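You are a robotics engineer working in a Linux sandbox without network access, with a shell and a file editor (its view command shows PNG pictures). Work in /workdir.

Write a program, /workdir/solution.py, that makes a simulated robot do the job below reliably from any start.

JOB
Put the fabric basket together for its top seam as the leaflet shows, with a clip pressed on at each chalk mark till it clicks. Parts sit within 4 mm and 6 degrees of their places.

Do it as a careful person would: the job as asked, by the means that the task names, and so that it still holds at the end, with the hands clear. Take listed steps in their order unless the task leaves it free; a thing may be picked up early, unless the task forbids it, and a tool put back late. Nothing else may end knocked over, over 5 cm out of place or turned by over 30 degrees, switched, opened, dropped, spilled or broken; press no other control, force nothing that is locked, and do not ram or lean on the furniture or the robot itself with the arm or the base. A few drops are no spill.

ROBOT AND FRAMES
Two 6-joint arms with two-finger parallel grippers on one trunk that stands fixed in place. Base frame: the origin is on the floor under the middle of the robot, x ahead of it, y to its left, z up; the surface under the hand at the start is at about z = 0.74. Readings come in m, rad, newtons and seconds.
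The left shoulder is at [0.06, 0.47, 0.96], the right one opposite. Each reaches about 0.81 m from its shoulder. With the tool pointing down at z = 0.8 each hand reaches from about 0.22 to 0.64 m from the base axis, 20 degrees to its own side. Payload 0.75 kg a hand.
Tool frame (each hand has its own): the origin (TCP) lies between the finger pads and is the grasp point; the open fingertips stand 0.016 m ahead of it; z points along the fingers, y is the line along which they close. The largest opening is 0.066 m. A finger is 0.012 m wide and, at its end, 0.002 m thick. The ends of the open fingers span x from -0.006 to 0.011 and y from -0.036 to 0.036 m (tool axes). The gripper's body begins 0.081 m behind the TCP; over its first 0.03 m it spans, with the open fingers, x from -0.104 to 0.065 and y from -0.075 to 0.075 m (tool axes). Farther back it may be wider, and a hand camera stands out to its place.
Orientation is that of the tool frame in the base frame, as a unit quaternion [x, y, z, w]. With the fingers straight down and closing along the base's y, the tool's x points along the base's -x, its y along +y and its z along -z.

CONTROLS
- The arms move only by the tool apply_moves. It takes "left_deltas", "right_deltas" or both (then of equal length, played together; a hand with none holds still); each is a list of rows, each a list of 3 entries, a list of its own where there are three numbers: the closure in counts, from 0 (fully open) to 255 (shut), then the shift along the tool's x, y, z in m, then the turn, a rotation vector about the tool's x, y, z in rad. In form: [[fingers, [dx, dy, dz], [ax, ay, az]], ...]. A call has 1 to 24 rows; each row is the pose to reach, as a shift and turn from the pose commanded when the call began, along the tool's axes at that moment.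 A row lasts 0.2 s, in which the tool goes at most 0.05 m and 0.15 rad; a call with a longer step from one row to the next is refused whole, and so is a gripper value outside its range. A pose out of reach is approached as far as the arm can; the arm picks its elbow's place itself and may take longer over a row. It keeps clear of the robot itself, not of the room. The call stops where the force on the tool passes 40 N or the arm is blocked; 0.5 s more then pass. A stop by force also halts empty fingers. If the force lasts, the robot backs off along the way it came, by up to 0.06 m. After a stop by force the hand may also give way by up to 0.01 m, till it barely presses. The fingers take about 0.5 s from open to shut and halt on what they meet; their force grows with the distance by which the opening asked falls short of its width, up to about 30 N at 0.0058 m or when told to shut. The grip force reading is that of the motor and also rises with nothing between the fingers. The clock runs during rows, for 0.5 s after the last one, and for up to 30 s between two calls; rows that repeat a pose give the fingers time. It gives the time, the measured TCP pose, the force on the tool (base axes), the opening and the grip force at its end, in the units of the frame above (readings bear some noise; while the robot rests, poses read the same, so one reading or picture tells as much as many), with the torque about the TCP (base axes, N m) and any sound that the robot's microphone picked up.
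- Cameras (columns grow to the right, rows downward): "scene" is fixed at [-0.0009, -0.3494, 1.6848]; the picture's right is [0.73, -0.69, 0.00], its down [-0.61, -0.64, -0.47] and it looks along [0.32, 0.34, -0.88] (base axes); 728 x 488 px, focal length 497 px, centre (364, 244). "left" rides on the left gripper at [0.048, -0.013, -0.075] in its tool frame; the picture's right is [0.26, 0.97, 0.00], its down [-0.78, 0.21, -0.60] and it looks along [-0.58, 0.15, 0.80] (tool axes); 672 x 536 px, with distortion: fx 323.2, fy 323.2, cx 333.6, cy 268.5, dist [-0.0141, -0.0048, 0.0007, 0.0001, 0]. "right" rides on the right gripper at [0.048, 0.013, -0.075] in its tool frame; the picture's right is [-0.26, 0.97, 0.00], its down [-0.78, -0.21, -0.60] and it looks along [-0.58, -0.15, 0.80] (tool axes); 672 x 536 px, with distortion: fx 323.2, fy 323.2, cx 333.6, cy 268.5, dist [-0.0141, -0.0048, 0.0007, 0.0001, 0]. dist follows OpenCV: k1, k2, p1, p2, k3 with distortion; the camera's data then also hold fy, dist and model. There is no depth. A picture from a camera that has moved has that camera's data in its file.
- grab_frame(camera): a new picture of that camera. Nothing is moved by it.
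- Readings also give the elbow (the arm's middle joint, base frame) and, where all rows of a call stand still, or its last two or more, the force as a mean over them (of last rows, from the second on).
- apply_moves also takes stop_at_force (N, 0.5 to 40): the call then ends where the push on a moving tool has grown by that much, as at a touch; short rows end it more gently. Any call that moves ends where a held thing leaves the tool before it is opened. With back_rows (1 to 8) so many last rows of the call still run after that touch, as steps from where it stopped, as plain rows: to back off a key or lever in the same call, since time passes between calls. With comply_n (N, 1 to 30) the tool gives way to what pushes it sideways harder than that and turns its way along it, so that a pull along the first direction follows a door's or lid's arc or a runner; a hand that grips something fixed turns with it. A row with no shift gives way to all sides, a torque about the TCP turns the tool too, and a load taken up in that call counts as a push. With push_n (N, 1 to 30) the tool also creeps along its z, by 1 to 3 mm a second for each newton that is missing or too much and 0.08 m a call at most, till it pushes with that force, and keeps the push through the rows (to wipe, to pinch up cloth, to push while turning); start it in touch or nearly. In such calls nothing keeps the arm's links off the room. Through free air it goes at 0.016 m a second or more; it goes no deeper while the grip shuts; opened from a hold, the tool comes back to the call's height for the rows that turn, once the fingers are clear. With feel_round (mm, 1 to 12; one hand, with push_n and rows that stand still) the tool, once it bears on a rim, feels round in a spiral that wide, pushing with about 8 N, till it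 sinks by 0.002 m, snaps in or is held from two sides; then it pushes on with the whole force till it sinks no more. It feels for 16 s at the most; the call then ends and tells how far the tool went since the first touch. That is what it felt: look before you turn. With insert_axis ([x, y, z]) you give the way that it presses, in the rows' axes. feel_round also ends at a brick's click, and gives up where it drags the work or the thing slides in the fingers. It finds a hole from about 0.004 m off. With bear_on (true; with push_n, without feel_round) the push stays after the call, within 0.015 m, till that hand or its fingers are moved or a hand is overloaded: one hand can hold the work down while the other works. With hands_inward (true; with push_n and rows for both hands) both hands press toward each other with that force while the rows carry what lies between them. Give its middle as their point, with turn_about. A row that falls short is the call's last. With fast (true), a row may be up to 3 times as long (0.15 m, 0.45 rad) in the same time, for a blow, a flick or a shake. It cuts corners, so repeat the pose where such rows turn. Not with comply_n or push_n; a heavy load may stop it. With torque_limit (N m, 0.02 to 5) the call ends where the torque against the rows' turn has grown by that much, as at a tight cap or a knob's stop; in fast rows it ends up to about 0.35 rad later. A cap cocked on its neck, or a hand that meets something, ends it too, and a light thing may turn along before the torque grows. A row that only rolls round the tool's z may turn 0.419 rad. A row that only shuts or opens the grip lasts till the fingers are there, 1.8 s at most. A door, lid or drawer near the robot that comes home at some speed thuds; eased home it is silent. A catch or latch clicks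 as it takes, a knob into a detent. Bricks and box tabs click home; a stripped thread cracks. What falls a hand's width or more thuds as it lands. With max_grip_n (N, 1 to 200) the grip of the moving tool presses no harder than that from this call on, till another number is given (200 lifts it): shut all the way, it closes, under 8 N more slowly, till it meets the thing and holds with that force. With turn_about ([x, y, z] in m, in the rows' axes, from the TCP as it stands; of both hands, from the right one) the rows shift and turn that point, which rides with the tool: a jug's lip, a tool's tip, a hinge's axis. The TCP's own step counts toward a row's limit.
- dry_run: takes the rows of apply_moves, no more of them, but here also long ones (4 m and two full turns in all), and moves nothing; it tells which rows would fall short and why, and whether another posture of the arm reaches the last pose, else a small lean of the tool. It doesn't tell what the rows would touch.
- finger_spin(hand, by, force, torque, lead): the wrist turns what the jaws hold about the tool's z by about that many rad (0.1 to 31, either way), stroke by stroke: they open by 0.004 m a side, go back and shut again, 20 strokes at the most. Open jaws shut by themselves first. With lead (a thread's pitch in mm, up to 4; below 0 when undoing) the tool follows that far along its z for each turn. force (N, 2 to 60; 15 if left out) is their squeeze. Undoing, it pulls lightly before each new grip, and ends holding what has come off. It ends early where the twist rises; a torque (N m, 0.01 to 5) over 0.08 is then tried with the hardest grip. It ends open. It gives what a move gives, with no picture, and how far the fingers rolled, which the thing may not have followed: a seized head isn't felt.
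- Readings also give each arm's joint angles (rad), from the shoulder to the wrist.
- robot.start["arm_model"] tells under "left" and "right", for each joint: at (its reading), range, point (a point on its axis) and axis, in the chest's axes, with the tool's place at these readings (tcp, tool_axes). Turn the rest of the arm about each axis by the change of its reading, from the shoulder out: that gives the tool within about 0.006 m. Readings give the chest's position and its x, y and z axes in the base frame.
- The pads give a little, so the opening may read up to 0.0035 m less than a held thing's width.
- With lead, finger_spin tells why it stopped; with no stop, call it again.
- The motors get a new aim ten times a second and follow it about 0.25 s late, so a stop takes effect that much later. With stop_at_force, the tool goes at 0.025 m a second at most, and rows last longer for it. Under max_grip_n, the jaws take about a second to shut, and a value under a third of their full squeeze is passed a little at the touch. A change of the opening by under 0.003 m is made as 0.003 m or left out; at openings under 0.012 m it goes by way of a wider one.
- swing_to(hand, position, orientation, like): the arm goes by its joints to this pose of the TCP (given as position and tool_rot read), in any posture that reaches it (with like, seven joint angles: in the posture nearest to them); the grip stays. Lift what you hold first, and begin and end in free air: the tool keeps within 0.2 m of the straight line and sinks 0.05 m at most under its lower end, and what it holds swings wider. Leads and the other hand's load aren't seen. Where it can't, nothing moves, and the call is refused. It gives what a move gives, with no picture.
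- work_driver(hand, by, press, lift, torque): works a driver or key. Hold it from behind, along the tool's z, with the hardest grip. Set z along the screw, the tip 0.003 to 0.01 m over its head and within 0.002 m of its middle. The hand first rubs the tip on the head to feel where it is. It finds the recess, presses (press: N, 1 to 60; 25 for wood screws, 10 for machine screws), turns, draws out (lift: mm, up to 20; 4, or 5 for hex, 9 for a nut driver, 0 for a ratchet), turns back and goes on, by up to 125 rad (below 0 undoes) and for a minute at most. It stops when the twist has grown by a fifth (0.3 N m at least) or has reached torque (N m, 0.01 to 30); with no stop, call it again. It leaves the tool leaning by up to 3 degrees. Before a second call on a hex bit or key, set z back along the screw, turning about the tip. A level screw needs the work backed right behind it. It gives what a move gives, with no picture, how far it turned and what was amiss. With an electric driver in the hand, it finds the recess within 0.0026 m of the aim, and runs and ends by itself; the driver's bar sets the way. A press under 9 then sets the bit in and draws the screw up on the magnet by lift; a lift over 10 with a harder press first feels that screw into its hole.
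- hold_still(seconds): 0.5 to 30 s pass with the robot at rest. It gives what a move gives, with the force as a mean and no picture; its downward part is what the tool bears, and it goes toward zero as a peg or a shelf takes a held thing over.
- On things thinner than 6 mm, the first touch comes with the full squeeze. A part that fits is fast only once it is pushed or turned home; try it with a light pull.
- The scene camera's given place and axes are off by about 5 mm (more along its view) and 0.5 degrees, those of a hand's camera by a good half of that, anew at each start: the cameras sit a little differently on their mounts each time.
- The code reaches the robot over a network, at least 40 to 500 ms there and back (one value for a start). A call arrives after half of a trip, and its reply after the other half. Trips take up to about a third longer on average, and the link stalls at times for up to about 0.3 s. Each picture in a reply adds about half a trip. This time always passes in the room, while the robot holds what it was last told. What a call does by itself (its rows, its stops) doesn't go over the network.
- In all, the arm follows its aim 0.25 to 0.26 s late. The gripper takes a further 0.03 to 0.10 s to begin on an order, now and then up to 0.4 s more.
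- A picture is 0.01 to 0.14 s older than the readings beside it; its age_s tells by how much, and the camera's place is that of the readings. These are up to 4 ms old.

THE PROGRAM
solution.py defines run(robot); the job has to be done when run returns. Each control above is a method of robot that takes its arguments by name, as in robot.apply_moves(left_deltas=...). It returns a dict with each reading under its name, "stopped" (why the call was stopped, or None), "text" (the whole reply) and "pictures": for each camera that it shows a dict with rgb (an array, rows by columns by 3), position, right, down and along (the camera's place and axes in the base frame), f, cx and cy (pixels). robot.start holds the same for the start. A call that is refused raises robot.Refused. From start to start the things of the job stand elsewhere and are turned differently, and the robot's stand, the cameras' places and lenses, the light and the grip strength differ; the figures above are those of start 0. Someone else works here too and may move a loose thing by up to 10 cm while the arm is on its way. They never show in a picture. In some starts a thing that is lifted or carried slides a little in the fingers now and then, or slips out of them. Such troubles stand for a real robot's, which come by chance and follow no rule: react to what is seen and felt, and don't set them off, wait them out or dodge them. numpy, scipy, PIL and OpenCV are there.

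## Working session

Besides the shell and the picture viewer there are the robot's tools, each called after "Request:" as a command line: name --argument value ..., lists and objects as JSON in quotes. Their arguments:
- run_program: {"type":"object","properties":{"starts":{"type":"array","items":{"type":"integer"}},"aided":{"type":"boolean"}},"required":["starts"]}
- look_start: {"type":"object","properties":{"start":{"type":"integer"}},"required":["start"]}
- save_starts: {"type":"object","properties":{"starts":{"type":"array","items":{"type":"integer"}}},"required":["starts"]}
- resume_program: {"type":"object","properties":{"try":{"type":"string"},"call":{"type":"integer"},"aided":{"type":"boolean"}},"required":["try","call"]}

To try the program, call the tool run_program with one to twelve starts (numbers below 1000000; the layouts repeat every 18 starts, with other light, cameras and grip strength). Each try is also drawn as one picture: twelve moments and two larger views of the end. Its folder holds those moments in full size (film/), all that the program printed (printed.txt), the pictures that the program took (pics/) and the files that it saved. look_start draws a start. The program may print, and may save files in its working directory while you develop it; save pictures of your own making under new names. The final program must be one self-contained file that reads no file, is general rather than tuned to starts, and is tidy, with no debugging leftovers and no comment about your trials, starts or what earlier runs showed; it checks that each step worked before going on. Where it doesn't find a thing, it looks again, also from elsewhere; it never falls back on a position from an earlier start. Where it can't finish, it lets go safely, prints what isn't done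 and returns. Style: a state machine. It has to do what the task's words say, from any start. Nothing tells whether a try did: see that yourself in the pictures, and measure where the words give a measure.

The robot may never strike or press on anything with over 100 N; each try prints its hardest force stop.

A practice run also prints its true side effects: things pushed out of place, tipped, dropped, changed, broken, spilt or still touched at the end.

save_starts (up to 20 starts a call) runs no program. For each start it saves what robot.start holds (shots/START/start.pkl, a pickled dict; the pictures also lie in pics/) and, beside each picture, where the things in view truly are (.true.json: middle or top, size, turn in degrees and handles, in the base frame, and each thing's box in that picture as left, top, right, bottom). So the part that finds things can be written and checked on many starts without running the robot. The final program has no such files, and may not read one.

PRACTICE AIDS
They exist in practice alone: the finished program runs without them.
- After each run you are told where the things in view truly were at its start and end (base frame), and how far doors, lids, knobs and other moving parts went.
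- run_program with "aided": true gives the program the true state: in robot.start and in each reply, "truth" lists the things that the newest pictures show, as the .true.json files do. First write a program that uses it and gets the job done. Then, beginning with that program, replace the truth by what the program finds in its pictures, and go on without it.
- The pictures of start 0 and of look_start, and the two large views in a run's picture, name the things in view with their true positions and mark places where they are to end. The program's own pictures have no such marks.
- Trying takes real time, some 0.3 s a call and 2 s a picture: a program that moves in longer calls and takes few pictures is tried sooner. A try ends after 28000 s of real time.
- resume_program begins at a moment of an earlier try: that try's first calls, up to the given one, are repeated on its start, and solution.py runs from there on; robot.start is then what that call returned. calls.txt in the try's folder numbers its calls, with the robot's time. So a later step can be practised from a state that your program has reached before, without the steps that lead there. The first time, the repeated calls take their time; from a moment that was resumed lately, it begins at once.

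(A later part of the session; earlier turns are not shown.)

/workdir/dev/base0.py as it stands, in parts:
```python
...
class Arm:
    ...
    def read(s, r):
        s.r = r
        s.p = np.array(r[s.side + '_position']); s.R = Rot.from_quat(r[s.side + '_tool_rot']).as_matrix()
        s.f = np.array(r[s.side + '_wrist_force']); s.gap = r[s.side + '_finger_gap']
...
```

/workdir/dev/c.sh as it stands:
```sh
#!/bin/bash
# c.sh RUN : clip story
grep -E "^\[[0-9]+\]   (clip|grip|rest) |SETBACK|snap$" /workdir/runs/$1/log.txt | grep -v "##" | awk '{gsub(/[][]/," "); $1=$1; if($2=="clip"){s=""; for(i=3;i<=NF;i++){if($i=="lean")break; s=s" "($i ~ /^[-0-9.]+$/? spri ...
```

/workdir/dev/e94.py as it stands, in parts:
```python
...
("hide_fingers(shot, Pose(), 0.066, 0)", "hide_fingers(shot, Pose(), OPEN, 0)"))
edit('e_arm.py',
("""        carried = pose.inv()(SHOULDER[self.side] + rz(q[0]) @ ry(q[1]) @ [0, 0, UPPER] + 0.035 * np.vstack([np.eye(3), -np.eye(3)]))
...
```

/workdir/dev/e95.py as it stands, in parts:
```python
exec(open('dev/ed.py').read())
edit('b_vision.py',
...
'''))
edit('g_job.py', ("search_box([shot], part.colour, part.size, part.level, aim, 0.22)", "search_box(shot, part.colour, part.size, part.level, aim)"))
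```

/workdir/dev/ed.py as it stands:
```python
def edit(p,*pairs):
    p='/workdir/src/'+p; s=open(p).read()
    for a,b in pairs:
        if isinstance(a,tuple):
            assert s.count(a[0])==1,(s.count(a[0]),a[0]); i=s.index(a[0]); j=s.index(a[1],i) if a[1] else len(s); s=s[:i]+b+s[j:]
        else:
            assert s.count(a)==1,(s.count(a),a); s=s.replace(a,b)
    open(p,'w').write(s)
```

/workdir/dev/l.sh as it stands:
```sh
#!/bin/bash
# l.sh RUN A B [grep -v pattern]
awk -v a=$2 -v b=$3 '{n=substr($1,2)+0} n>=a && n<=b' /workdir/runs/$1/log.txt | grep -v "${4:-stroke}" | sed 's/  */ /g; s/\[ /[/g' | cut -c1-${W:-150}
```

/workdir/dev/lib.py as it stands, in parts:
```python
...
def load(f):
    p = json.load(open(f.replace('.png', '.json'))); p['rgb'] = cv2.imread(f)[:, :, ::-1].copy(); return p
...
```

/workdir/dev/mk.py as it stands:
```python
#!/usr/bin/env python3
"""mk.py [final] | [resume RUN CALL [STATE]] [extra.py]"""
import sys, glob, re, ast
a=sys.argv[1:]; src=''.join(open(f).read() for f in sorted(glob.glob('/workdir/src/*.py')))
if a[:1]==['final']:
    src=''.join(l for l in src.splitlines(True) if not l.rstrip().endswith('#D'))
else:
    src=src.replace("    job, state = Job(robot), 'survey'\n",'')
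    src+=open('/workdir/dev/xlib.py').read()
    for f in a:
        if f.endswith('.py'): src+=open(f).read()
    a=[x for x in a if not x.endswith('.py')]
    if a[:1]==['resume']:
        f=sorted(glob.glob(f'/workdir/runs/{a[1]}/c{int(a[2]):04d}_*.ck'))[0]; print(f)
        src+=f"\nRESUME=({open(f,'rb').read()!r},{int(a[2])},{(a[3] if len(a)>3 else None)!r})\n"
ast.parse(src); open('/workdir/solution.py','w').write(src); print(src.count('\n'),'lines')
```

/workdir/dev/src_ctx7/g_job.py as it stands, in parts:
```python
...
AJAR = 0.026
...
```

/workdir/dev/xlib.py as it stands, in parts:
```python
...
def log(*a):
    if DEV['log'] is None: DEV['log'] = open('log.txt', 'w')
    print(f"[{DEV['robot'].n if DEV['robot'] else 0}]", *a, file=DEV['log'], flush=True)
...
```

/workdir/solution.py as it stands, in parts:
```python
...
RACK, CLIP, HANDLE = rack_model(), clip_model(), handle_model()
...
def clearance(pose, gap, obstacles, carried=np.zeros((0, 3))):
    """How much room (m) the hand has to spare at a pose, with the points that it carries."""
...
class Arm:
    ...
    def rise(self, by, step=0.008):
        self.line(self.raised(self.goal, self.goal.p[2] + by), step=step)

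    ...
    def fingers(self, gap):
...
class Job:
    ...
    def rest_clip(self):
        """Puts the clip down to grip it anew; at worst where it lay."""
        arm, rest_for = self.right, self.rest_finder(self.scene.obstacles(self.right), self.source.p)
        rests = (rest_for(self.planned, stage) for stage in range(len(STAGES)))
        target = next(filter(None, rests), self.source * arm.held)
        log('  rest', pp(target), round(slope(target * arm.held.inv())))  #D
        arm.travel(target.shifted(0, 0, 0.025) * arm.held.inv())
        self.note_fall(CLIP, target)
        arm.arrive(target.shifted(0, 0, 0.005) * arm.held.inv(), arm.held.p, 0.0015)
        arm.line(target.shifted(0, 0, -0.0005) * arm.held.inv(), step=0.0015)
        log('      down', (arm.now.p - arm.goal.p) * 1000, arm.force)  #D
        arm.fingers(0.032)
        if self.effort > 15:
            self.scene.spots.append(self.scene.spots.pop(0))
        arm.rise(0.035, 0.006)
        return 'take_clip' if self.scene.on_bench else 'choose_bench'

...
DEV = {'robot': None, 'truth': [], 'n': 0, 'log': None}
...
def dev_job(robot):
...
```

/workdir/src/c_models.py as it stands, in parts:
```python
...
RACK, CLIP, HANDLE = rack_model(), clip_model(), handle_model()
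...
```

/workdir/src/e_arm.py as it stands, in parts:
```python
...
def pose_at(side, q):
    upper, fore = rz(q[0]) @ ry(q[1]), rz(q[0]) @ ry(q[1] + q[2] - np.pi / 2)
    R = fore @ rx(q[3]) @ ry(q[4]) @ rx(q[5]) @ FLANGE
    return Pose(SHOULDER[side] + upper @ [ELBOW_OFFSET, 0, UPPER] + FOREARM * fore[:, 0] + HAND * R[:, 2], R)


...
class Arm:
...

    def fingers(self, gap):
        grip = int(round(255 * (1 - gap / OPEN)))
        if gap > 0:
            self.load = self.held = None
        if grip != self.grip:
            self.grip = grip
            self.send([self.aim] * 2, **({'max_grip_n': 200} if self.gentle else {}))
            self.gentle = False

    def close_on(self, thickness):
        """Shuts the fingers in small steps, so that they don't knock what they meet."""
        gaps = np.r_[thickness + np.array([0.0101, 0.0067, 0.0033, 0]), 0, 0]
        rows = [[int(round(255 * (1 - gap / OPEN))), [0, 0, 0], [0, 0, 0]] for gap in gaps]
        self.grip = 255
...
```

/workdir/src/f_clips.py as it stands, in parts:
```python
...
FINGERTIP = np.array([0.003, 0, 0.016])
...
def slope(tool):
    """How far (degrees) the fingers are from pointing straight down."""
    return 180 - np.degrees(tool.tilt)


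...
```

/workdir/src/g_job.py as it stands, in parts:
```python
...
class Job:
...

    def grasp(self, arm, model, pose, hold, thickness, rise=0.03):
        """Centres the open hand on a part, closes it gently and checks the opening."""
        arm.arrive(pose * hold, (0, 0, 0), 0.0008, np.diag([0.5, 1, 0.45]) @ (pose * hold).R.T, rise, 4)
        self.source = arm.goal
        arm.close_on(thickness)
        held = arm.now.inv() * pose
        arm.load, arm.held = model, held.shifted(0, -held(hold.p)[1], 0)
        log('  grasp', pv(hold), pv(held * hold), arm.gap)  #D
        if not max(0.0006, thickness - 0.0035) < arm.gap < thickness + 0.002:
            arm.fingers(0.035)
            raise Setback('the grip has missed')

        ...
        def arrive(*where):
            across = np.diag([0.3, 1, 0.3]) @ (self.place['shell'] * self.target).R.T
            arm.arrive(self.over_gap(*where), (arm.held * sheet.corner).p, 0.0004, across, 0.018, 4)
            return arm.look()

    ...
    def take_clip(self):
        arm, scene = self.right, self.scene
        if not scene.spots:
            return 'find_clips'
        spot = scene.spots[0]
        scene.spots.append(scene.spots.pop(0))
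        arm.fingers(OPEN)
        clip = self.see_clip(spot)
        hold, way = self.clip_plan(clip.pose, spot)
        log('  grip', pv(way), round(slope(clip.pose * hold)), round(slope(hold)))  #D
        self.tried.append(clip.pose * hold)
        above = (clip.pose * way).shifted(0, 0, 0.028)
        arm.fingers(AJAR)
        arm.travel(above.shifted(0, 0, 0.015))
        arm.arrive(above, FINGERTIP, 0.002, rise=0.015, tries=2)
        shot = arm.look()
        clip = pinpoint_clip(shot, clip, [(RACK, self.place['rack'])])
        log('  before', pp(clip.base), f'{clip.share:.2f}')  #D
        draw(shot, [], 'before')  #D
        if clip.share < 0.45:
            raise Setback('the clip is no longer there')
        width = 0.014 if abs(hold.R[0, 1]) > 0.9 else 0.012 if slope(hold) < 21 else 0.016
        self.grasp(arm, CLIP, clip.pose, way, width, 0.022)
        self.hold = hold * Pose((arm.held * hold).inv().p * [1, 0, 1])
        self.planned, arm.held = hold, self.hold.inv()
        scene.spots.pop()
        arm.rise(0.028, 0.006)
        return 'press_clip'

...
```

```bash
cd /workdir && python3 - <<'EOF'
exec(open('dev/lib.py').read())
import pickle
np.set_printoptions(precision=3,suppress=True,linewidth=200)
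mv=pickle.load(open('runs/045_start3181/moves.pkl','rb'))
for n,side,aims,q,f,g,want in mv:
    if 135<=n<=143:
        print(n,side,'force',f,'grip',g,'rows',len(aims)-1)
        for a in aims[::max(1,len(aims)//8)]:
            T=pose_at(side,a); print('    ',T.p,round(slope(T)),a)
        print('   end', pose_at(side,q).p)
EOF
python3 dev/mont.py -c 2 -s 0.8 runs/045_start3181/film/09_267s.png runs/045_start3181/film/10_340s.png runs/045_start3181/d0140_shell.jpg runs/045_start3181/d0142_shell.jpg
```

```text
135 right force [-3.8  1.1  4.2] grip 255 rows 4
     [ 0.362 -0.36   0.769] 48 [-0.116  0.561  2.202  1.056  0.974 -2.73 ]
     [ 0.362 -0.36   0.768] 48 [-0.116  0.565  2.201  1.059  0.973 -2.734]
     [ 0.362 -0.36   0.767] 48 [-0.116  0.57   2.201  1.061  0.971 -2.738]
     [ 0.361 -0.36   0.765] 48 [-0.116  0.575  2.2    1.063  0.97  -2.743]
     [ 0.361 -0.36   0.764] 48 [-0.116  0.579  2.199  1.066  0.968 -2.747]
   end [ 0.362 -0.357  0.767]
136 right force [-1.4 -2.   5.8] grip 131 rows 2
     [ 0.361 -0.36   0.764] 48 [-0.116  0.579  2.199  1.066  0.968 -2.747]
     [ 0.361 -0.36   0.764] 48 [-0.116  0.579  2.199  1.066  0.968 -2.747]
     [ 0.361 -0.36   0.764] 48 [-0.116  0.579  2.199  1.066  0.968 -2.747]
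   end [ 0.362 -0.357  0.767]
137 right force [ 4.7  0.6 -9.1] grip 131 rows 6
     [ 0.361 -0.36   0.764] 48 [-0.116  0.579  2.199  1.066  0.968 -2.747]
     [ 0.357 -0.36   0.775] 48 [-0.116  0.539  2.218  1.048  0.982 -2.723]
     [ 0.357 -0.36   0.78 ] 48 [-0.116  0.519  2.222  1.038  0.988 -2.705]
     [ 0.357 -0.36   0.786] 48 [-0.116  0.5    2.225  1.027  0.994 -2.687]
     [ 0.357 -0.361  0.791] 48 [-0.116  0.48   2.228  1.017  1.001 -2.668]
     [ 0.357 -0.361  0.797] 47 [-0.116  0.461  2.23   1.007  1.008 -2.65 ]
     [ 0.357 -0.361  0.803] 47 [-0.116  0.441  2.232  0.997  1.016 -2.631]
   end [ 0.358 -0.359  0.797]
138 right force [ 3.2  0.6 -7.6] grip 0 rows 2
     [ 0.357 -0.361  0.803] 47 [-0.116  0.441  2.232  0.997  1.016 -2.631]
     [ 0.357 -0.361  0.803] 47 [-0.116  0.441  2.232  0.997  1.016 -2.631]
     [ 0.357 -0.361  0.803] 47 [-0.116  0.441  2.232  0.997  1.016 -2.631]
   end [ 0.358 -0.358  0.798]
139 right force [-5.5 -9.2  0.5] grip 0 rows 23
     [ 0.357 -0.361  0.803] 47 [-0.116  0.441  2.232  0.997  1.016 -2.631]
     [ 0.369 -0.351  0.841] 45 [-0.056  0.342  2.157  0.879  1.091 -2.362]
     [ 0.387 -0.317  0.84 ] 38 [ 0.106  0.388  1.994  0.719  1.098 -1.989]
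     [ 0.404 -0.277  0.842] 30 [ 0.268  0.434  1.831  0.56   1.105 -1.616]
     [ 0.419 -0.229  0.849] 21 [ 0.43   0.48   1.668  0.401  1.113 -1.244]
     [ 0.427 -0.171  0.862] 12 [ 0.592  0.526  1.505  0.241  1.12  -0.871]
     [ 0.426 -0.107  0.881] 7 [ 0.754  0.572  1.342  0.082  1.128 -0.498]
     [ 0.41  -0.037  0.908] 13 [ 0.916  0.617  1.178 -0.078  1.135 -0.125]
   end [ 0.401 -0.019  0.914]
141 right force [ -6.  -15.7  -0.2] grip 0 rows 6
     [ 0.401 -0.014  0.919] 16 [ 0.97   0.633  1.124 -0.131  1.138 -0.001]
     [ 0.401 -0.014  0.919] 16 [ 0.97   0.633  1.124 -0.131  1.138 -0.001]
     [0.406 0.023 0.911] 22 [ 0.998  0.687  1.079 -0.14   1.012  0.008]
     [0.407 0.058 0.904] 28 [ 1.027  0.742  1.034 -0.149  0.894  0.016]
     [0.404 0.093 0.898] 34 [ 1.055  0.796  0.988 -0.158  0.776  0.025]
     [0.398 0.126 0.894] 40 [ 1.084  0.851  0.943 -0.168  0.658  0.033]
     [0.398 0.126 0.894] 40 [ 1.084  0.851  0.943 -0.168  0.658  0.033]
   end [0.41  0.114 0.883]
143 right force [ 2.9 10.8 -7.7] grip 0 rows 9
     [0.398 0.126 0.894] 40 [ 1.084  0.851  0.943 -0.168  0.658  0.033]
     [0.398 0.126 0.894] 40 [ 1.084  0.851  0.943 -0.168  0.658  0.033]
     [0.384 0.13  0.91 ] 40 [ 1.12   0.824  0.941 -0.236  0.699  0.148]
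     [0.369 0.133 0.913] 40 [ 1.156  0.818  0.938 -0.304  0.733  0.263]
     [0.356 0.137 0.918] 40 [ 1.192  0.812  0.936 -0.372  0.767  0.378]
     [0.342 0.139 0.923] 41 [ 1.228  0.806  0.933 -0.441  0.801  0.493]
     [0.329 0.142 0.93 ] 42 [ 1.264  0.8    0.931 -0.509  0.835  0.608]
     [0.317 0.144 0.937] 43 [ 1.3    0.794  0.928 -0.577  0.869  0.723]
     [0.304 0.146 0.945] 45 [ 1.336  0.788  0.926 -0.646  0.903  0.838]
     [0.304 0.146 0.945] 45 [ 1.336  0.788  0.926 -0.646  0.903  0.838]
   end [0.305 0.143 0.912]
```

View /workdir/v/a.png

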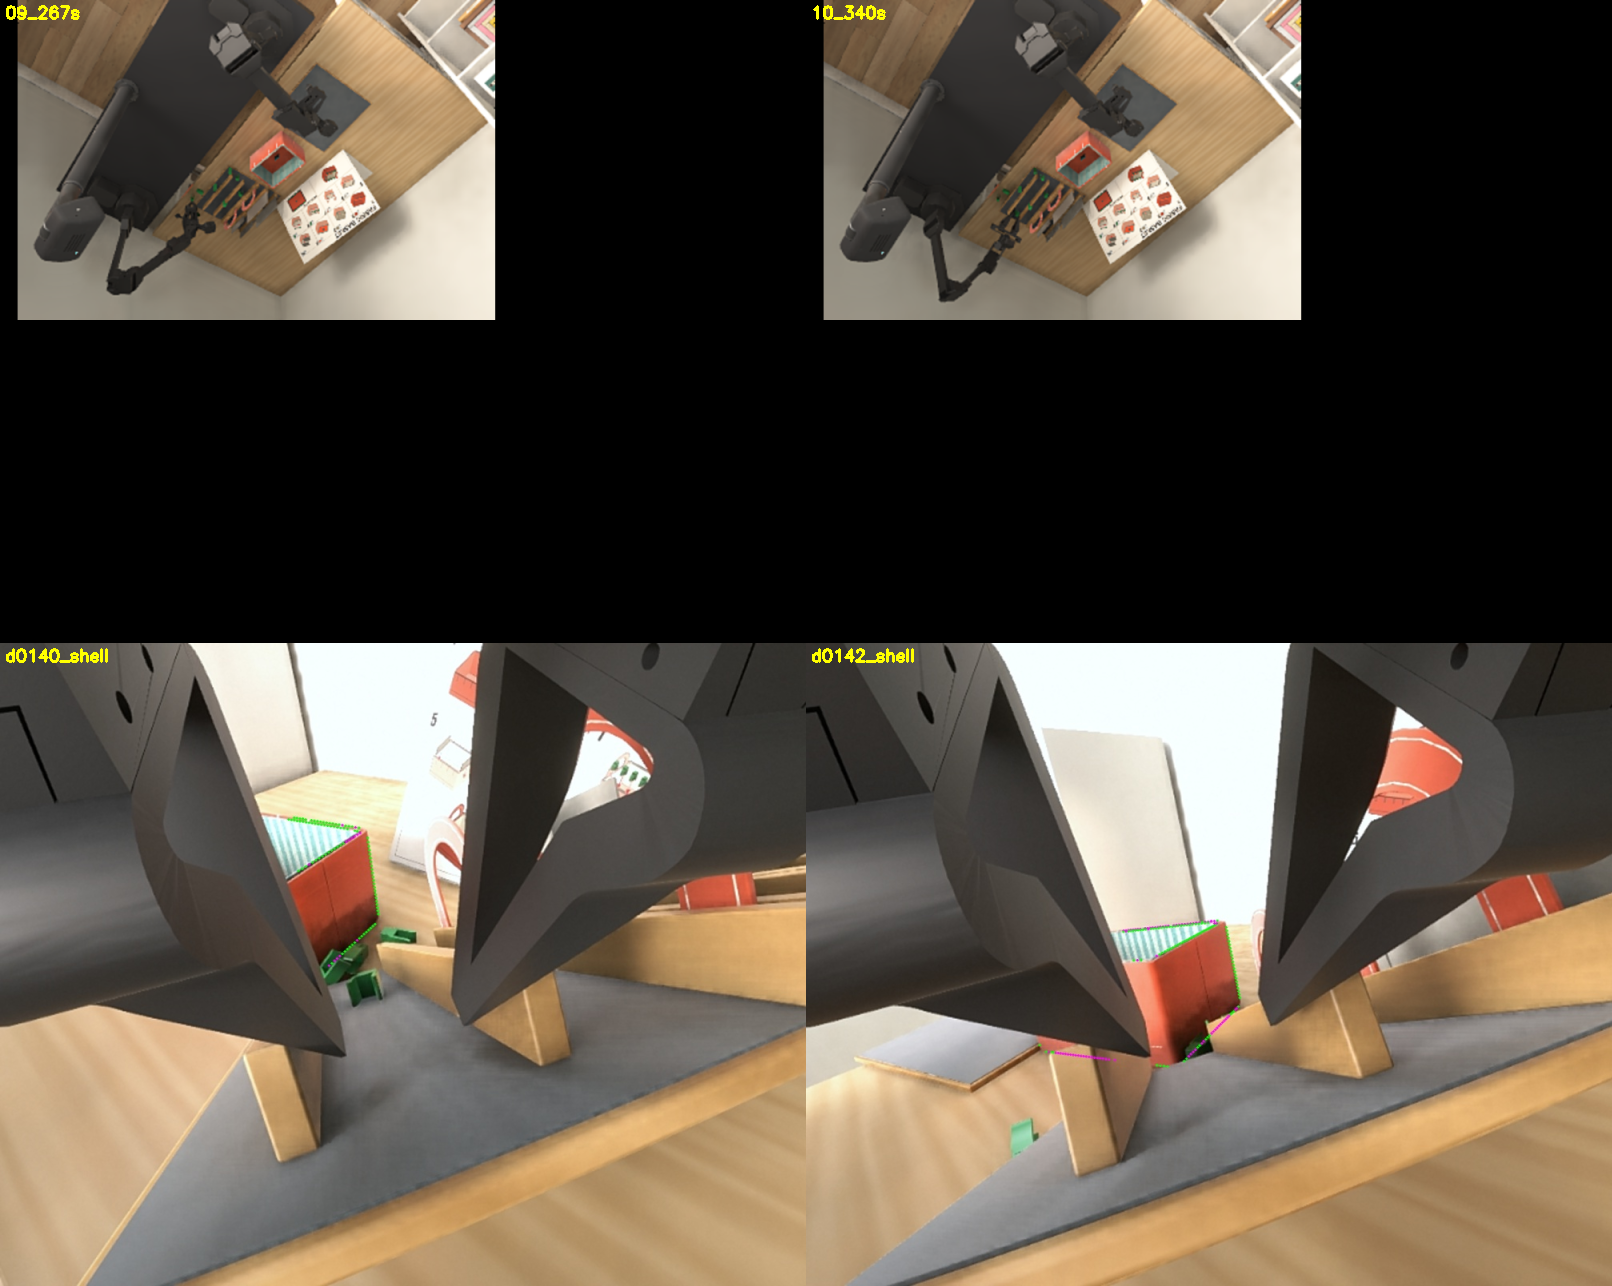

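```bash
cd /workdir && grep -n "SETBACK\|##.*force" runs/045_start3025/log.txt runs/045_start3161/log.txt runs/045_start3221/log.txt runs/045_start3006/log.txt runs/045_start3044/log.txt | cut -c1-170; dev/c.sh 045_start3025
```

```text
runs/045_start3025/log.txt:69:[58] SETBACK in take_insert: the pad is no longer there
runs/045_start3025/log.txt:234:[226] SETBACK in lower_sheet: it does not go in
runs/045_start3025/log.txt:410:[384]    ## stopped in row 8 (right hand): the force on the tool passed its limit at 40 N (the readings are from after the stop); the comma
runs/045_start3025/log.txt:411:[384] SETBACK in take_clip: stopped in row 8 (right hand): the force on the tool passed its limit at 40 N (the readings are from after the 
runs/045_start3025/log.txt:636:[591] SETBACK in take_clip: something is in the way
runs/045_start3161/log.txt:85:[70]    ## stopped in row 22 (left hand): the force on the tool changed by as much as was asked; the commanded pose now lies on the row's li
runs/045_start3161/log.txt:86:[72] SETBACK in check_insert: the pad sat too high
runs/045_start3161/log.txt:94:[78]    ## stopped in row 23 (left hand): the force on the tool changed by as much as was asked; the commanded pose now lies on the row's li
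runs/045_start3161/log.txt:95:[80] SETBACK in check_insert: the pad sat too high
runs/045_start3221/log.txt:457:[438] SETBACK in take_clip: there is no room to take this clip
runs/045_start3006/log.txt:332:[301] SETBACK in lower_sheet: it does not go in
runs/045_start3044/log.txt:258:[240] SETBACK in lower_sheet: the short stiffener has missed its gap
 | take_insert: the pad is no longer there | lower_sheet: it does not go in
375 on its side 325 -379 740 yaw -74 | grip 5/85 | take_clip: stopped in row 8 (right hand): the forc
390 upright 374 -312 748 yaw 15 | grip 5/5 | SNAP 14
419 upright 347 -240 753 yaw 92 | grip 0/0 | SNAP 14
443 upright 287 -242 753 yaw 93 | grip 0/0 | SNAP 14
476 upright 348 -182 753 yaw 92 | grip 5/5 | SNAP 14
502 upright 306 -211 748 yaw 111 | grip 5/5 | SNAP 14
525 upright 327 -128 748 yaw 156 | grip 0/0 | SNAP 14
553 upright 380 -87 748 yaw 33 | grip 0/0 | SNAP 14
583 on its side 339 -375 740 yaw -64 | grip 10/80 | take_clip: something is in the way
598 on its side 344 -373 740 yaw -52 | grip 10/100 | rest 301 -377 747 yaw -105.0 sl 10
618 on its side 296 -395 740 yaw -105 | grip 40/50 | rest 296 -469 740 yaw -105.0 sl 50
642 upright 298 -466 740 yaw 70 | grip 5/5 | SNAP 14
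```

```bash
cd /workdir && W=170 dev/l.sh 045_start3025 368 391 xxx;  W=170 dev/l.sh 045_start3025 580 600 xxx; W=170 dev/l.sh 045_start3161 56 86 stroke; ls runs/045_start3025/d03[678]* runs/045_start3025/d05[89]* | grep jpg
```

```text
[368] spots [[299.0, -216.0], [326.0, -380.0], [327.0, -143.0], [381.0, -312.0], [291.0, -244.0], [353.0, -245.0], [353.0, -182.0], [331.0, -125.0], [384.0, -83.0]]
[370] spots [[299.0, -216.0], [326.0, -380.0], [327.0, -143.0], [381.0, -312.0], [291.0, -244.0], [353.0, -245.0], [353.0, -182.0], [331.0, -125.0], [384.0, -83.0]]
[370] STATE take_clip t=781
[375] match [('on its side', -74, 0, 0.91), ('on a leg', -171, 0, 0.77), ('on a leg', 23, 0, 0.79), ('on a leg', 22, 0, 0.79), ('on a leg', -173, 0, 0.77), ('on its side'
[375] clip on its side [324.55 -379.43 740. ] yaw -73.5 lean [0. 0.] 0.91 [-8.56 0.24 0. ]
[375] grip [-14.21 0. 12.23] rot [132.71 -0. 121.61] 5 85
[378] stroke [-1.92 -1.84 0.28] [0.96 5.83 -5.51]
[379] stroke [-1.04 -0.81 -0.52] [-5.91 0.33 -1.83]
[380] pinpoint 0.80 [-0.03 -0.01 -1.18]
[380] before [325.54 -378.43 739.55] yaw -73.5 lean [0. 0.] 0.87
[381] stroke [0.33 1.88 0.37] [-10.39 4.37 -6.31]
[382] stroke [-0.15 1.56 0.62] [2.13 3.12 0.74]
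[383] stroke [-0.04 5.18 0.53] [0.4 14.15 4.03]
[384] ## stopped in row 8 (right hand): the force on the tool passed its limit at 40 N (the readings are from after the stop); the commanded pose is now the measured one 
[384] SETBACK in take_clip: stopped in row 8 (right hand): the force on the tool passed its limit at 40 N (the readings are from after the stop); the commanded pose is no
[384] STATE recover t=816
[385] STATE take_clip t=818
[390] match [('upright', 15, 8, 0.88), ('upright', 9, 8, 0.85), ('upright', 21, 8, 0.87), ('upright', 174, 8, 0.78), ('upright', 113, 8, 0.75), ('upright', 111, 8, 0.74)]
[390] clip upright [374.12 -312.25 748. ] yaw 15.0 lean [0. 0.] 0.88 [-2.32 0.26 0. ]
[390] grip [4.38 0. 41.18] rot [-0. -175. -0.] 5 5
[583] match [('on its side', -64, 0, 0.93), ('on its side', -66, 0, 0.92), ('on a leg', 33, 0, 0.82), ('on a leg', -164, 0, 0.79), ('on a leg', -159, 0, 0.79), ('on its s
[583] clip on its side [338.67 -375.09 740. ] yaw -64.5 lean [0. 0.] 0.93 [2.63 2.83 0. ]
[583] grip [-14.31 0. 13.48] rot [137.89 -0. 115.7 ] 10 80
[586] stroke [-0.56 -0.73 -1.3 ] [-0.81 0.68 -2.04]
[587] pinpoint 0.87 [0.21 -0.62 -0.47]
[587] before [339.27 -374.37 739.79] yaw -64.5 lean [-0. -0.] 0.91
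[588] stroke [0.3 1.5 0.87] [3.32 -1.21 0.31]
[589] stroke [0.16 0.87 0.08] [-1.13 -1.15 5.02]
[590] stroke [-0.37 0.92 0.65] [1.68 4.55 -1.86]
[591] stroke [1.03 11.91 2.99] [-9.06 39.59 -15.06]
[591] SETBACK in take_clip: something is in the way
[591] STATE recover t=1260
[593] STATE take_clip t=1262
[598] match [('on its side', -52, 0, 0.91), ('on its side', -53, 0, 0.91), ('on a leg', 45, 0, 0.81), ('on a leg', -146, 0, 0.78), ('on a leg', 39, 0, 0.79), ('on a leg',
[598] clip on its side [343.52 -373.3 740. ] yaw -52.5 lean [0. 0.] 0.91 [-3.16 -4.71 0. ]
[598] grip [-13.27 0. 8.61] rot [115.7 -0. 137.89] 10 100
[56] in hand 1.00 46 [-0.72 0.21 -2.53] rot [0.19 0.65 0.07]
[58] basket 0.92 35 [-1.16 -0.87 -1.46] rot [0.08 0.14 0.11]
[58] miss [0.24 1.37 109.63] rot [0.07 0.08 -0.12] [1.23 -0.47 109.63]
[58] TRUE basket shell [0.435, 0.081, 0.79] -88.0 0 [0.74, 0.84]
[58] TRUE striped lining [0.435, 0.081, 0.792] -88.0 0 [0.744, 0.84]
[58] TRUE base pad [0.436, 0.08, 0.865] -88.0 0 [0.847, 0.883]
[58] STATE lower_pad t=142
[59] sink [-0.79 -0.88 0.11] [-0.71 2.61 4.11] [1.1 -0.4 2.1]
[60] sink [0.23 -2.43 0.41] [-5.12 2.62 -3.44] [-7.7 8.5 0.8]
[61] in hand 0.96 43 [0.05 -0.1 0.91] rot [-0.28 -0.19 0.07]
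[62] sink [-0.18 -1.52 1.21] [0.1 -1.04 3.19] [1. -1.3 5.1]
[65] STATE check_insert t=164
[67] locate shell 0 0.93 215 [427.6 72.17 739.16] yaw -88.7 lean [-0.15 0.26]
[67] check 0.94 154 [-1.66 -1.14 7.69] rot [-0.71 1.09 0.4 ]
[67] TRUE basket shell [0.433, 0.08, 0.79] -88.0 0 [0.74, 0.84]
[67] TRUE striped lining [0.434, 0.079, 0.792] -88.0 0 [0.744, 0.84]
[67] TRUE base pad [0.435, 0.079, 0.765] -88.0 0 [0.748, 0.782]
[70] ## stopped in row 22 (left hand): the force on the tool changed by as much as was asked; the commanded pose now lies on the row's line, as far along as the tool got 
[72] SETBACK in check_insert: the pad sat too high
[72] STATE recover t=185
[73] STATE check_insert t=187
[75] locate shell 0 0.87 229 [426.2 74.25 739.57] yaw -88.6 lean [0.3 0.04]
[75] check 0.86 127 [-0.64 -0.56 7.89] rot [-0.46 0.37 0.19]
[75] TRUE basket shell [0.433, 0.08, 0.79] -88.0 0 [0.74, 0.84]
[75] TRUE striped lining [0.433, 0.081, 0.792] -88.0 0 [0.744, 0.84]
[75] TRUE base pad [0.434, 0.081, 0.765] -88.0 0 [0.748, 0.782]
[78] ## stopped in row 23 (left hand): the force on the tool changed by as much as was asked; the commanded pose now lies on the row's line, as far along as the tool got 
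[80] SETBACK in check_insert: the pad sat too high
[80] STATE recover t=210
[81] STATE check_insert t=212
[84] locate shell 0 0.99 225 [425.58 77.3 739.42] yaw -88.1 lean [0.39 -0.61]
[84] check 0.91 162 [1.4 1.27 4.48] rot [0.23 -0.13 0.16]
[84] TRUE basket shell [0.433, 0.081, 0.79] -88.0 0 [0.74, 0.84]
[84] TRUE striped lining [0.433, 0.082, 0.792] -88.0 0 [0.744, 0.84]
[84] TRUE base pad [0.434, 0.082, 0.765] -87.0 0 [0.748, 0.782]
[84] STATE find_clips t=219
runs/045_start3025/d0360_spots.jpg
runs/045_start3025/d0362_spots.jpg
runs/045_start3025/d0364_spots.jpg
runs/045_start3025/d0366_spots.jpg
runs/045_start3025/d0368_spots.jpg
runs/045_start3025/d0370_spots.jpg
runs/045_start3025/d0375_clip.jpg
runs/045_start3025/d0380_before.jpg
runs/045_start3025/d0583_clip.jpg
runs/045_start3025/d0587_before.jpg
runs/045_start3025/d0598_clip.jpg
```

```bash
cd /workdir && python3 - <<'EOF'
exec(open('dev/lib.py').read())
import pickle
np.set_printoptions(precision=3,suppress=True,linewidth=200)
mv=pickle.load(open('runs/045_start3025/moves.pkl','rb'))
for n,side,aims,q,f,g,want in mv:
    if 378<=n<=385 or 586<=n<=592:
        T=pose_at(side,q)
        print(n,'force',f,'rows',len(aims)-1,'q',q,'aim-q',(aims[-1]-q)*1000,'tip',T(FINGERTIP)*1000)
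EOF
python3 dev/mont.py -c 2 -s 0.6 runs/045_start3025/d0375_clip.jpg runs/045_start3025/d0380_before.jpg runs/045_start3025/d0583_clip.jpg runs/045_start3025/d0587_before.jpg
```

```text
378 force [ 1.4 -0.7  3.8] rows 7 q [ 0.295  0.212  2.355  0.141  0.542 -1.756] aim-q [-2.616  0.053  9.734 -2.33  -0.469 -4.26 ] tip [ 336.184 -372.918  773.643]
379 force [2.2 0.  3.6] rows 7 q [ 0.286  0.207  2.357  0.154  0.55  -1.771] aim-q [  0.803   1.521  12.352 -12.52   -4.54    8.462] tip [ 335.289 -374.121  774.927]
381 force [-4.5 -1.3  2.7] rows 7 q [ 0.287  0.308  2.359  0.196  0.445 -1.822] aim-q [  2.399   2.186  -4.464 -23.062  -0.288  24.895] tip [ 336.955 -372.535  746.125]
382 force [-1.8 -1.   3. ] rows 8 q [ 0.291  0.306  2.357  0.168  0.45  -1.784] aim-q [  1.218   5.109  -0.847 -11.77   -4.183  11.553] tip [ 336.927 -373.632  746.64 ]
383 force [ 1.1 -0.2  2.7] rows 8 q [ 0.293  0.309  2.352  0.168  0.441 -1.78 ] aim-q [-0.167  3.342  7.143 -9.228  1.713  4.948] tip [ 340.501 -372.303  746.551]
384 force [-0.6  1.   5.8] rows 8 q [ 0.284  0.276  2.367  0.175  0.465 -1.786] aim-q [  7.699  36.749  -2.957 -11.425 -19.556   3.896] tip [ 335.88  -375.037  753.935]
385 force [ 0.9  0.  -4.4] rows 4 q [ 0.283  0.172  2.351  0.142  0.595 -1.755] aim-q [  1.487  -8.347  -1.246  -3.654 -16.596   9.614] tip [ 334.912 -375.463  785.925]
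586 force [ 2.1 -0.3  2.6] rows 7 q [ 0.23   0.252  2.283  0.266  0.631 -2.07 ] aim-q [  2.559  13.934   5.581   6.21  -13.628  -8.8  ] tip [ 347.988 -371.19   775.741]
588 force [-3.2 -0.7  2.8] rows 7 q [ 0.234  0.347  2.28   0.299  0.543 -2.106] aim-q [  0.32   12.144  -6.267  15.287 -16.39  -22.022] tip [ 349.253 -370.249  747.041]
589 force [-4.4 -1.2  2.8] rows 8 q [ 0.231  0.351  2.284  0.312  0.535 -2.117] aim-q [  1.533  11.123  -5.24    8.032 -16.209 -19.181] tip [ 348.652 -370.482  745.24 ]
590 force [-1.7  0.   3.2] rows 8 q [ 0.229  0.347  2.286  0.304  0.534 -2.119] aim-q [  2.24   15.552  -5.21   15.456 -15.937 -19.588] tip [ 349.346 -371.624  746.345]
591 force [ 3.2  2.6 11.4] rows 8 q [ 0.242  0.335  2.272  0.314  0.524 -2.13 ] aim-q [-9.085 29.27  10.171  8.563 -8.548 -9.829] tip [ 359.015 -364.936  752.283]
592 force [2.6 3.2 9.7] rows 2 q [ 0.24   0.339  2.272  0.318  0.522 -2.133] aim-q [-7.715 24.969 10.094  4.215 -6.151 -6.886] tip [ 358.783 -365.123  750.98 ]
```

View /workdir/v/a.png

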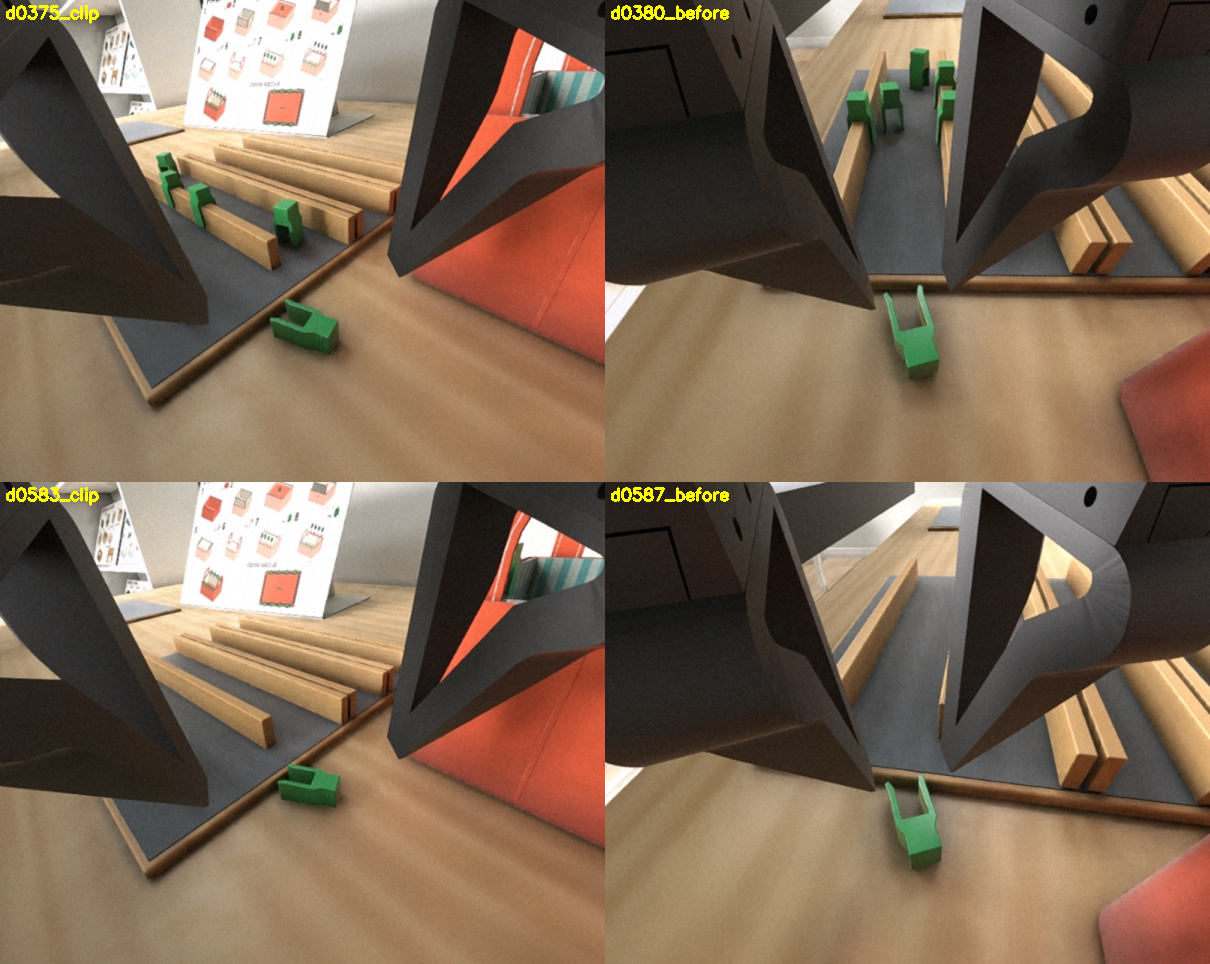

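```bash
cd /workdir && cat > /tmp/x1.py <<'EOF'

def run(robot):
    job, state = dev_job(robot)
    arm = job.right
    print('gap', arm.gap)
    for g in (0.026, 0.029, 0.032, 0.026):
        arm.fingers(g); r = DEV['robot'].last
        print(g, arm.gap, r['right_gripper_force'], r['time_s'], [round(1000*clearance(arm.now, g, [(RACK, job.place['rack'])]),1)])
    arm.rise(0.035, 0.006); print(arm.force, arm.gap)
    for g in (0.02, 0.026, 0.03, 0.036, 0.066, 0.035, 0.0, 0.026):
        arm.fingers(g); r = DEV['robot'].last
        print(g, arm.gap, r['right_gripper_force'], r['time_s'])
EOF
python3 dev/mk.py resume 045_start3181 129 && python3 - <<'EOF'
s=open('/workdir/solution.py').read()
s=s.replace("        arm.fingers(0.032)\n        if self.effort > 15:","""        for g in (0.026, 0.029, 0.032, 0.026):
            arm.fingers(g); r = DEV['robot'].last
            print(g, arm.gap, r['right_gripper_force'], r['time_s'], [round(1000*clearance(arm.now, g, [(RACK, self.place['rack'])]),1)])
        arm.rise(0.035, 0.006); print(arm.force, arm.gap)
        for g in (0.02, 0.026, 0.03, 0.036, 0.066, 0.035, 0.0, 0.026):
            arm.fingers(g); r = DEV['robot'].last
            print(g, arm.gap, r['right_gripper_force'], r['time_s'])
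        return None
        if self.effort > 15:""")
open('/workdir/solution.py','w').write(s)
EOF
```

```text
/workdir/runs/045_start3181/c0129_press_clip.ck
2246 lines
```

Request:
resume_program --try "045_start3181" --call 129 --aided true

```text
start 3181: the program ran to its end; ended at 349 s after 19 calls; force stops 0; side effects: none; picture: runs/046_start3181/film.png
truly, at the start (base frame, m): basket shell middle [0.445, 0.053, 0.79], turned -98.0 degrees; striped lining middle [0.557, 0.411, 0.796], turned 9.0 degrees; base pad middle [0.373, 0.385, 0.765], turned -96.0 degrees; long stiffener middle [0.573, -0.198, 0.794], turned -90.0 degrees; short stiffener middle [0.572, -0.35, 0.777], turned -90.0 degrees; basket handle middle [0.469, -0.188, 0.8], turned -90.0 degrees; long stiffener middle [0.523, -0.198, 0.794], turned -90.0 degrees; short stiffener middle [0.522, -0.35, 0.777], turned -90.0 degrees; basket handle middle [0.469, -0.332, 0.8], turned -90.0 degrees; binding clip middle [0.372, -0.136, 0.764], turned 142.0 degrees; binding clip middle [0.436, -0.202, 0.764], turned -77.0 degrees; binding clip middle [0.409, -0.29, 0.769], turned -90.0 degrees; binding clip middle [0.349, -0.443, 0.747], turned -76.0 degrees; binding clip middle [0.328, -0.127, 0.764], turned -141.0 degrees; binding clip middle [0.325, -0.242, 0.764], turned 32.0 degrees; binding clip middle [0.288, -0.312, 0.749], turned -86.0 degrees
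truly, at the end (base frame, m): basket shell middle [0.444, 0.054, 0.79], turned -98.0 degrees; striped lining middle [0.444, 0.053, 0.792], turned -98.0 degrees; base pad middle [0.444, 0.052, 0.765], turned 82.0 degrees; long stiffener middle [0.573, -0.197, 0.794], turned -90.0 degrees; short stiffener middle [0.573, -0.349, 0.777], turned -90.0 degrees; basket handle middle [0.47, -0.187, 0.8], turned -90.0 degrees; long stiffener middle [0.523, -0.197, 0.794], turned -90.0 degrees; short stiffener middle [0.523, -0.349, 0.777], turned -90.0 degrees; basket handle middle [0.47, -0.331, 0.8], turned -90.0 degrees; binding clip middle [0.373, -0.136, 0.764], turned 142.0 degrees; binding clip middle [0.437, -0.201, 0.764], turned -77.0 degrees; binding clip middle [0.41, -0.29, 0.769], turned -90.0 degrees; binding clip middle [0.383, -0.356, 0.764], turned -92.0 degrees; binding clip middle [0.329, -0.127, 0.764], turned -141.0 degrees; binding clip middle [0.326, -0.242, 0.764], turned 33.0 degrees; binding clip middle [0.288, -0.312, 0.749], turned -86.0 degrees
0.026 0.0249 0.1 326.7 [np.float64(0.3)]
0.029 0.0266 0.1 328.0 [np.float64(-0.8)]
0.032 0.0267 0.0 334.1 [np.float64(-1.0)]
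0.026 0.0263 0.0 336.0 [np.float64(0.4)]
[ 5.1 -0.7 -4.3] 0.0267
0.02 0.0197 0.0 339.3
0.026 0.0258 0.1 340.8
0.03 0.0297 0.1 342.2
0.036 0.0357 0.1 343.4
0.066 0.0657 0.1 344.8
0.035 0.0347 0.0 346.3
0.0 0.0 25.8 347.8
0.026 0.026 0.0 349.1
```

```bash
cd /workdir && cat > dev/e96.py <<'EOF'
exec(open('dev/ed.py').read())
edit('e_arm.py',
("""    def fingers(self, gap):
        grip =""", """    def fingers(self, gap):
        \"\"\"Sets the opening; fingers that are hemmed in from outside draw back, so that they lift nothing.\"\"\"
        grip ="""),
("""            self.gentle = False

    def close_on""", """            self.gentle = False
            if self.gap < gap - 0.002:
                log('  HEMMED', gap, self.gap)  #D
                self.fingers(max(self.gap - 0.004, 0))

    def close_on"""))
edit('g_job.py',
("        arm.fingers(0.032)\n", """        roomy = (gap for gap in (0.032, 0.029, AJAR) if clearance(arm.now, gap, [(RACK, self.place['rack'])]) > 0)
        arm.fingers(next(roomy, 0.023))
"""),
("""    def grasp(self, arm, model, pose, hold, thickness, rise=0.03):""", """    def grasp(self, arm, model, pose, hold, thickness, rise=0.03, within=0.0008):"""),
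("arm.arrive(pose * hold, (0, 0, 0), 0.0008, np.diag", "arm.arrive(pose * hold, (0, 0, 0), within, np.diag"),
("self.grasp(arm, CLIP, clip.pose, way, width, 0.022)", "self.grasp(arm, CLIP, clip.pose, way, width, 0.022, 0.0013)"))
EOF
python3 dev/e96.py; python3 - <<'EOF'
import glob,re,numpy as np
# strokes between 'before' and 'grasp' for clips
seqs=[]
for f in glob.glob('/workdir/runs/04[2-5]_*/log.txt'):
    cur=None
    for l in open(f):
        if 'pinpoint' in l: cur=[]
        elif cur is not None and 'stroke' in l:
            v=[float(x) for x in re.findall(r'-?\d+\.?\d*',l.split('stroke')[1])]
            cur.append((np.linalg.norm(v[:3]),np.linalg.norm(v[3:6]),v[1]))
        elif cur is not None and ('grasp' in l or 'SETBACK' in l):
            if cur: seqs.append(cur)
            cur=None
print(len(seqs), np.bincount([len(s) for s in seqs]))
for w in (0.8,1.0,1.3,1.6):
  for tw in (9,14):
    n=[next((i+1 for i,x in enumerate(s) if x[0]<w and x[1]<tw),5) for s in seqs]; print(w,tw,np.bincount(n,minlength=6))
print([ [round(x[0],1) for x in s] for s in seqs if s[-1][0]>1.5])
EOF
```

```text
486 [  0 180 173  72  61]
0.8 9 [  0 178 172  71  37  28]
0.8 14 [  0 188 178  63  32  25]
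1.0 9 [  0 245 157  57  21   6]
1.0 14 [  0 263 157  43  18   5]
1.3 9 [  0 321 123  31   7   4]
1.3 14 [  0 351 109  21   3   2]
1.6 9 [  0 388  77  15   4   2]
1.6 14 [  0 425  51   8   0   2]
[[np.float64(1.9), np.float64(1.7), np.float64(5.2)], [np.float64(1.8), np.float64(0.9), np.float64(1.2), np.float64(12.3)], [np.float64(5.1)]]
```

```bash
cd /workdir && sed -i 's/width, 0.022, 0.0013)/width, 0.022, 0.0015)/' src/g_job.py && python3 dev/mk.py && python3 dev/names.py; python3 -c "print([s%18 for s in (4000,4019,4038,4062,4082,4101,4117,4123,4142,4166,4185,4210)])"
```

```text
2249 lines
attr? shot __dict__ 2207
unused run
unused __mul__
unused __call__
unused __getattr__
[4, 5, 6, 12, 14, 15, 13, 1, 2, 8, 9, 16]
```

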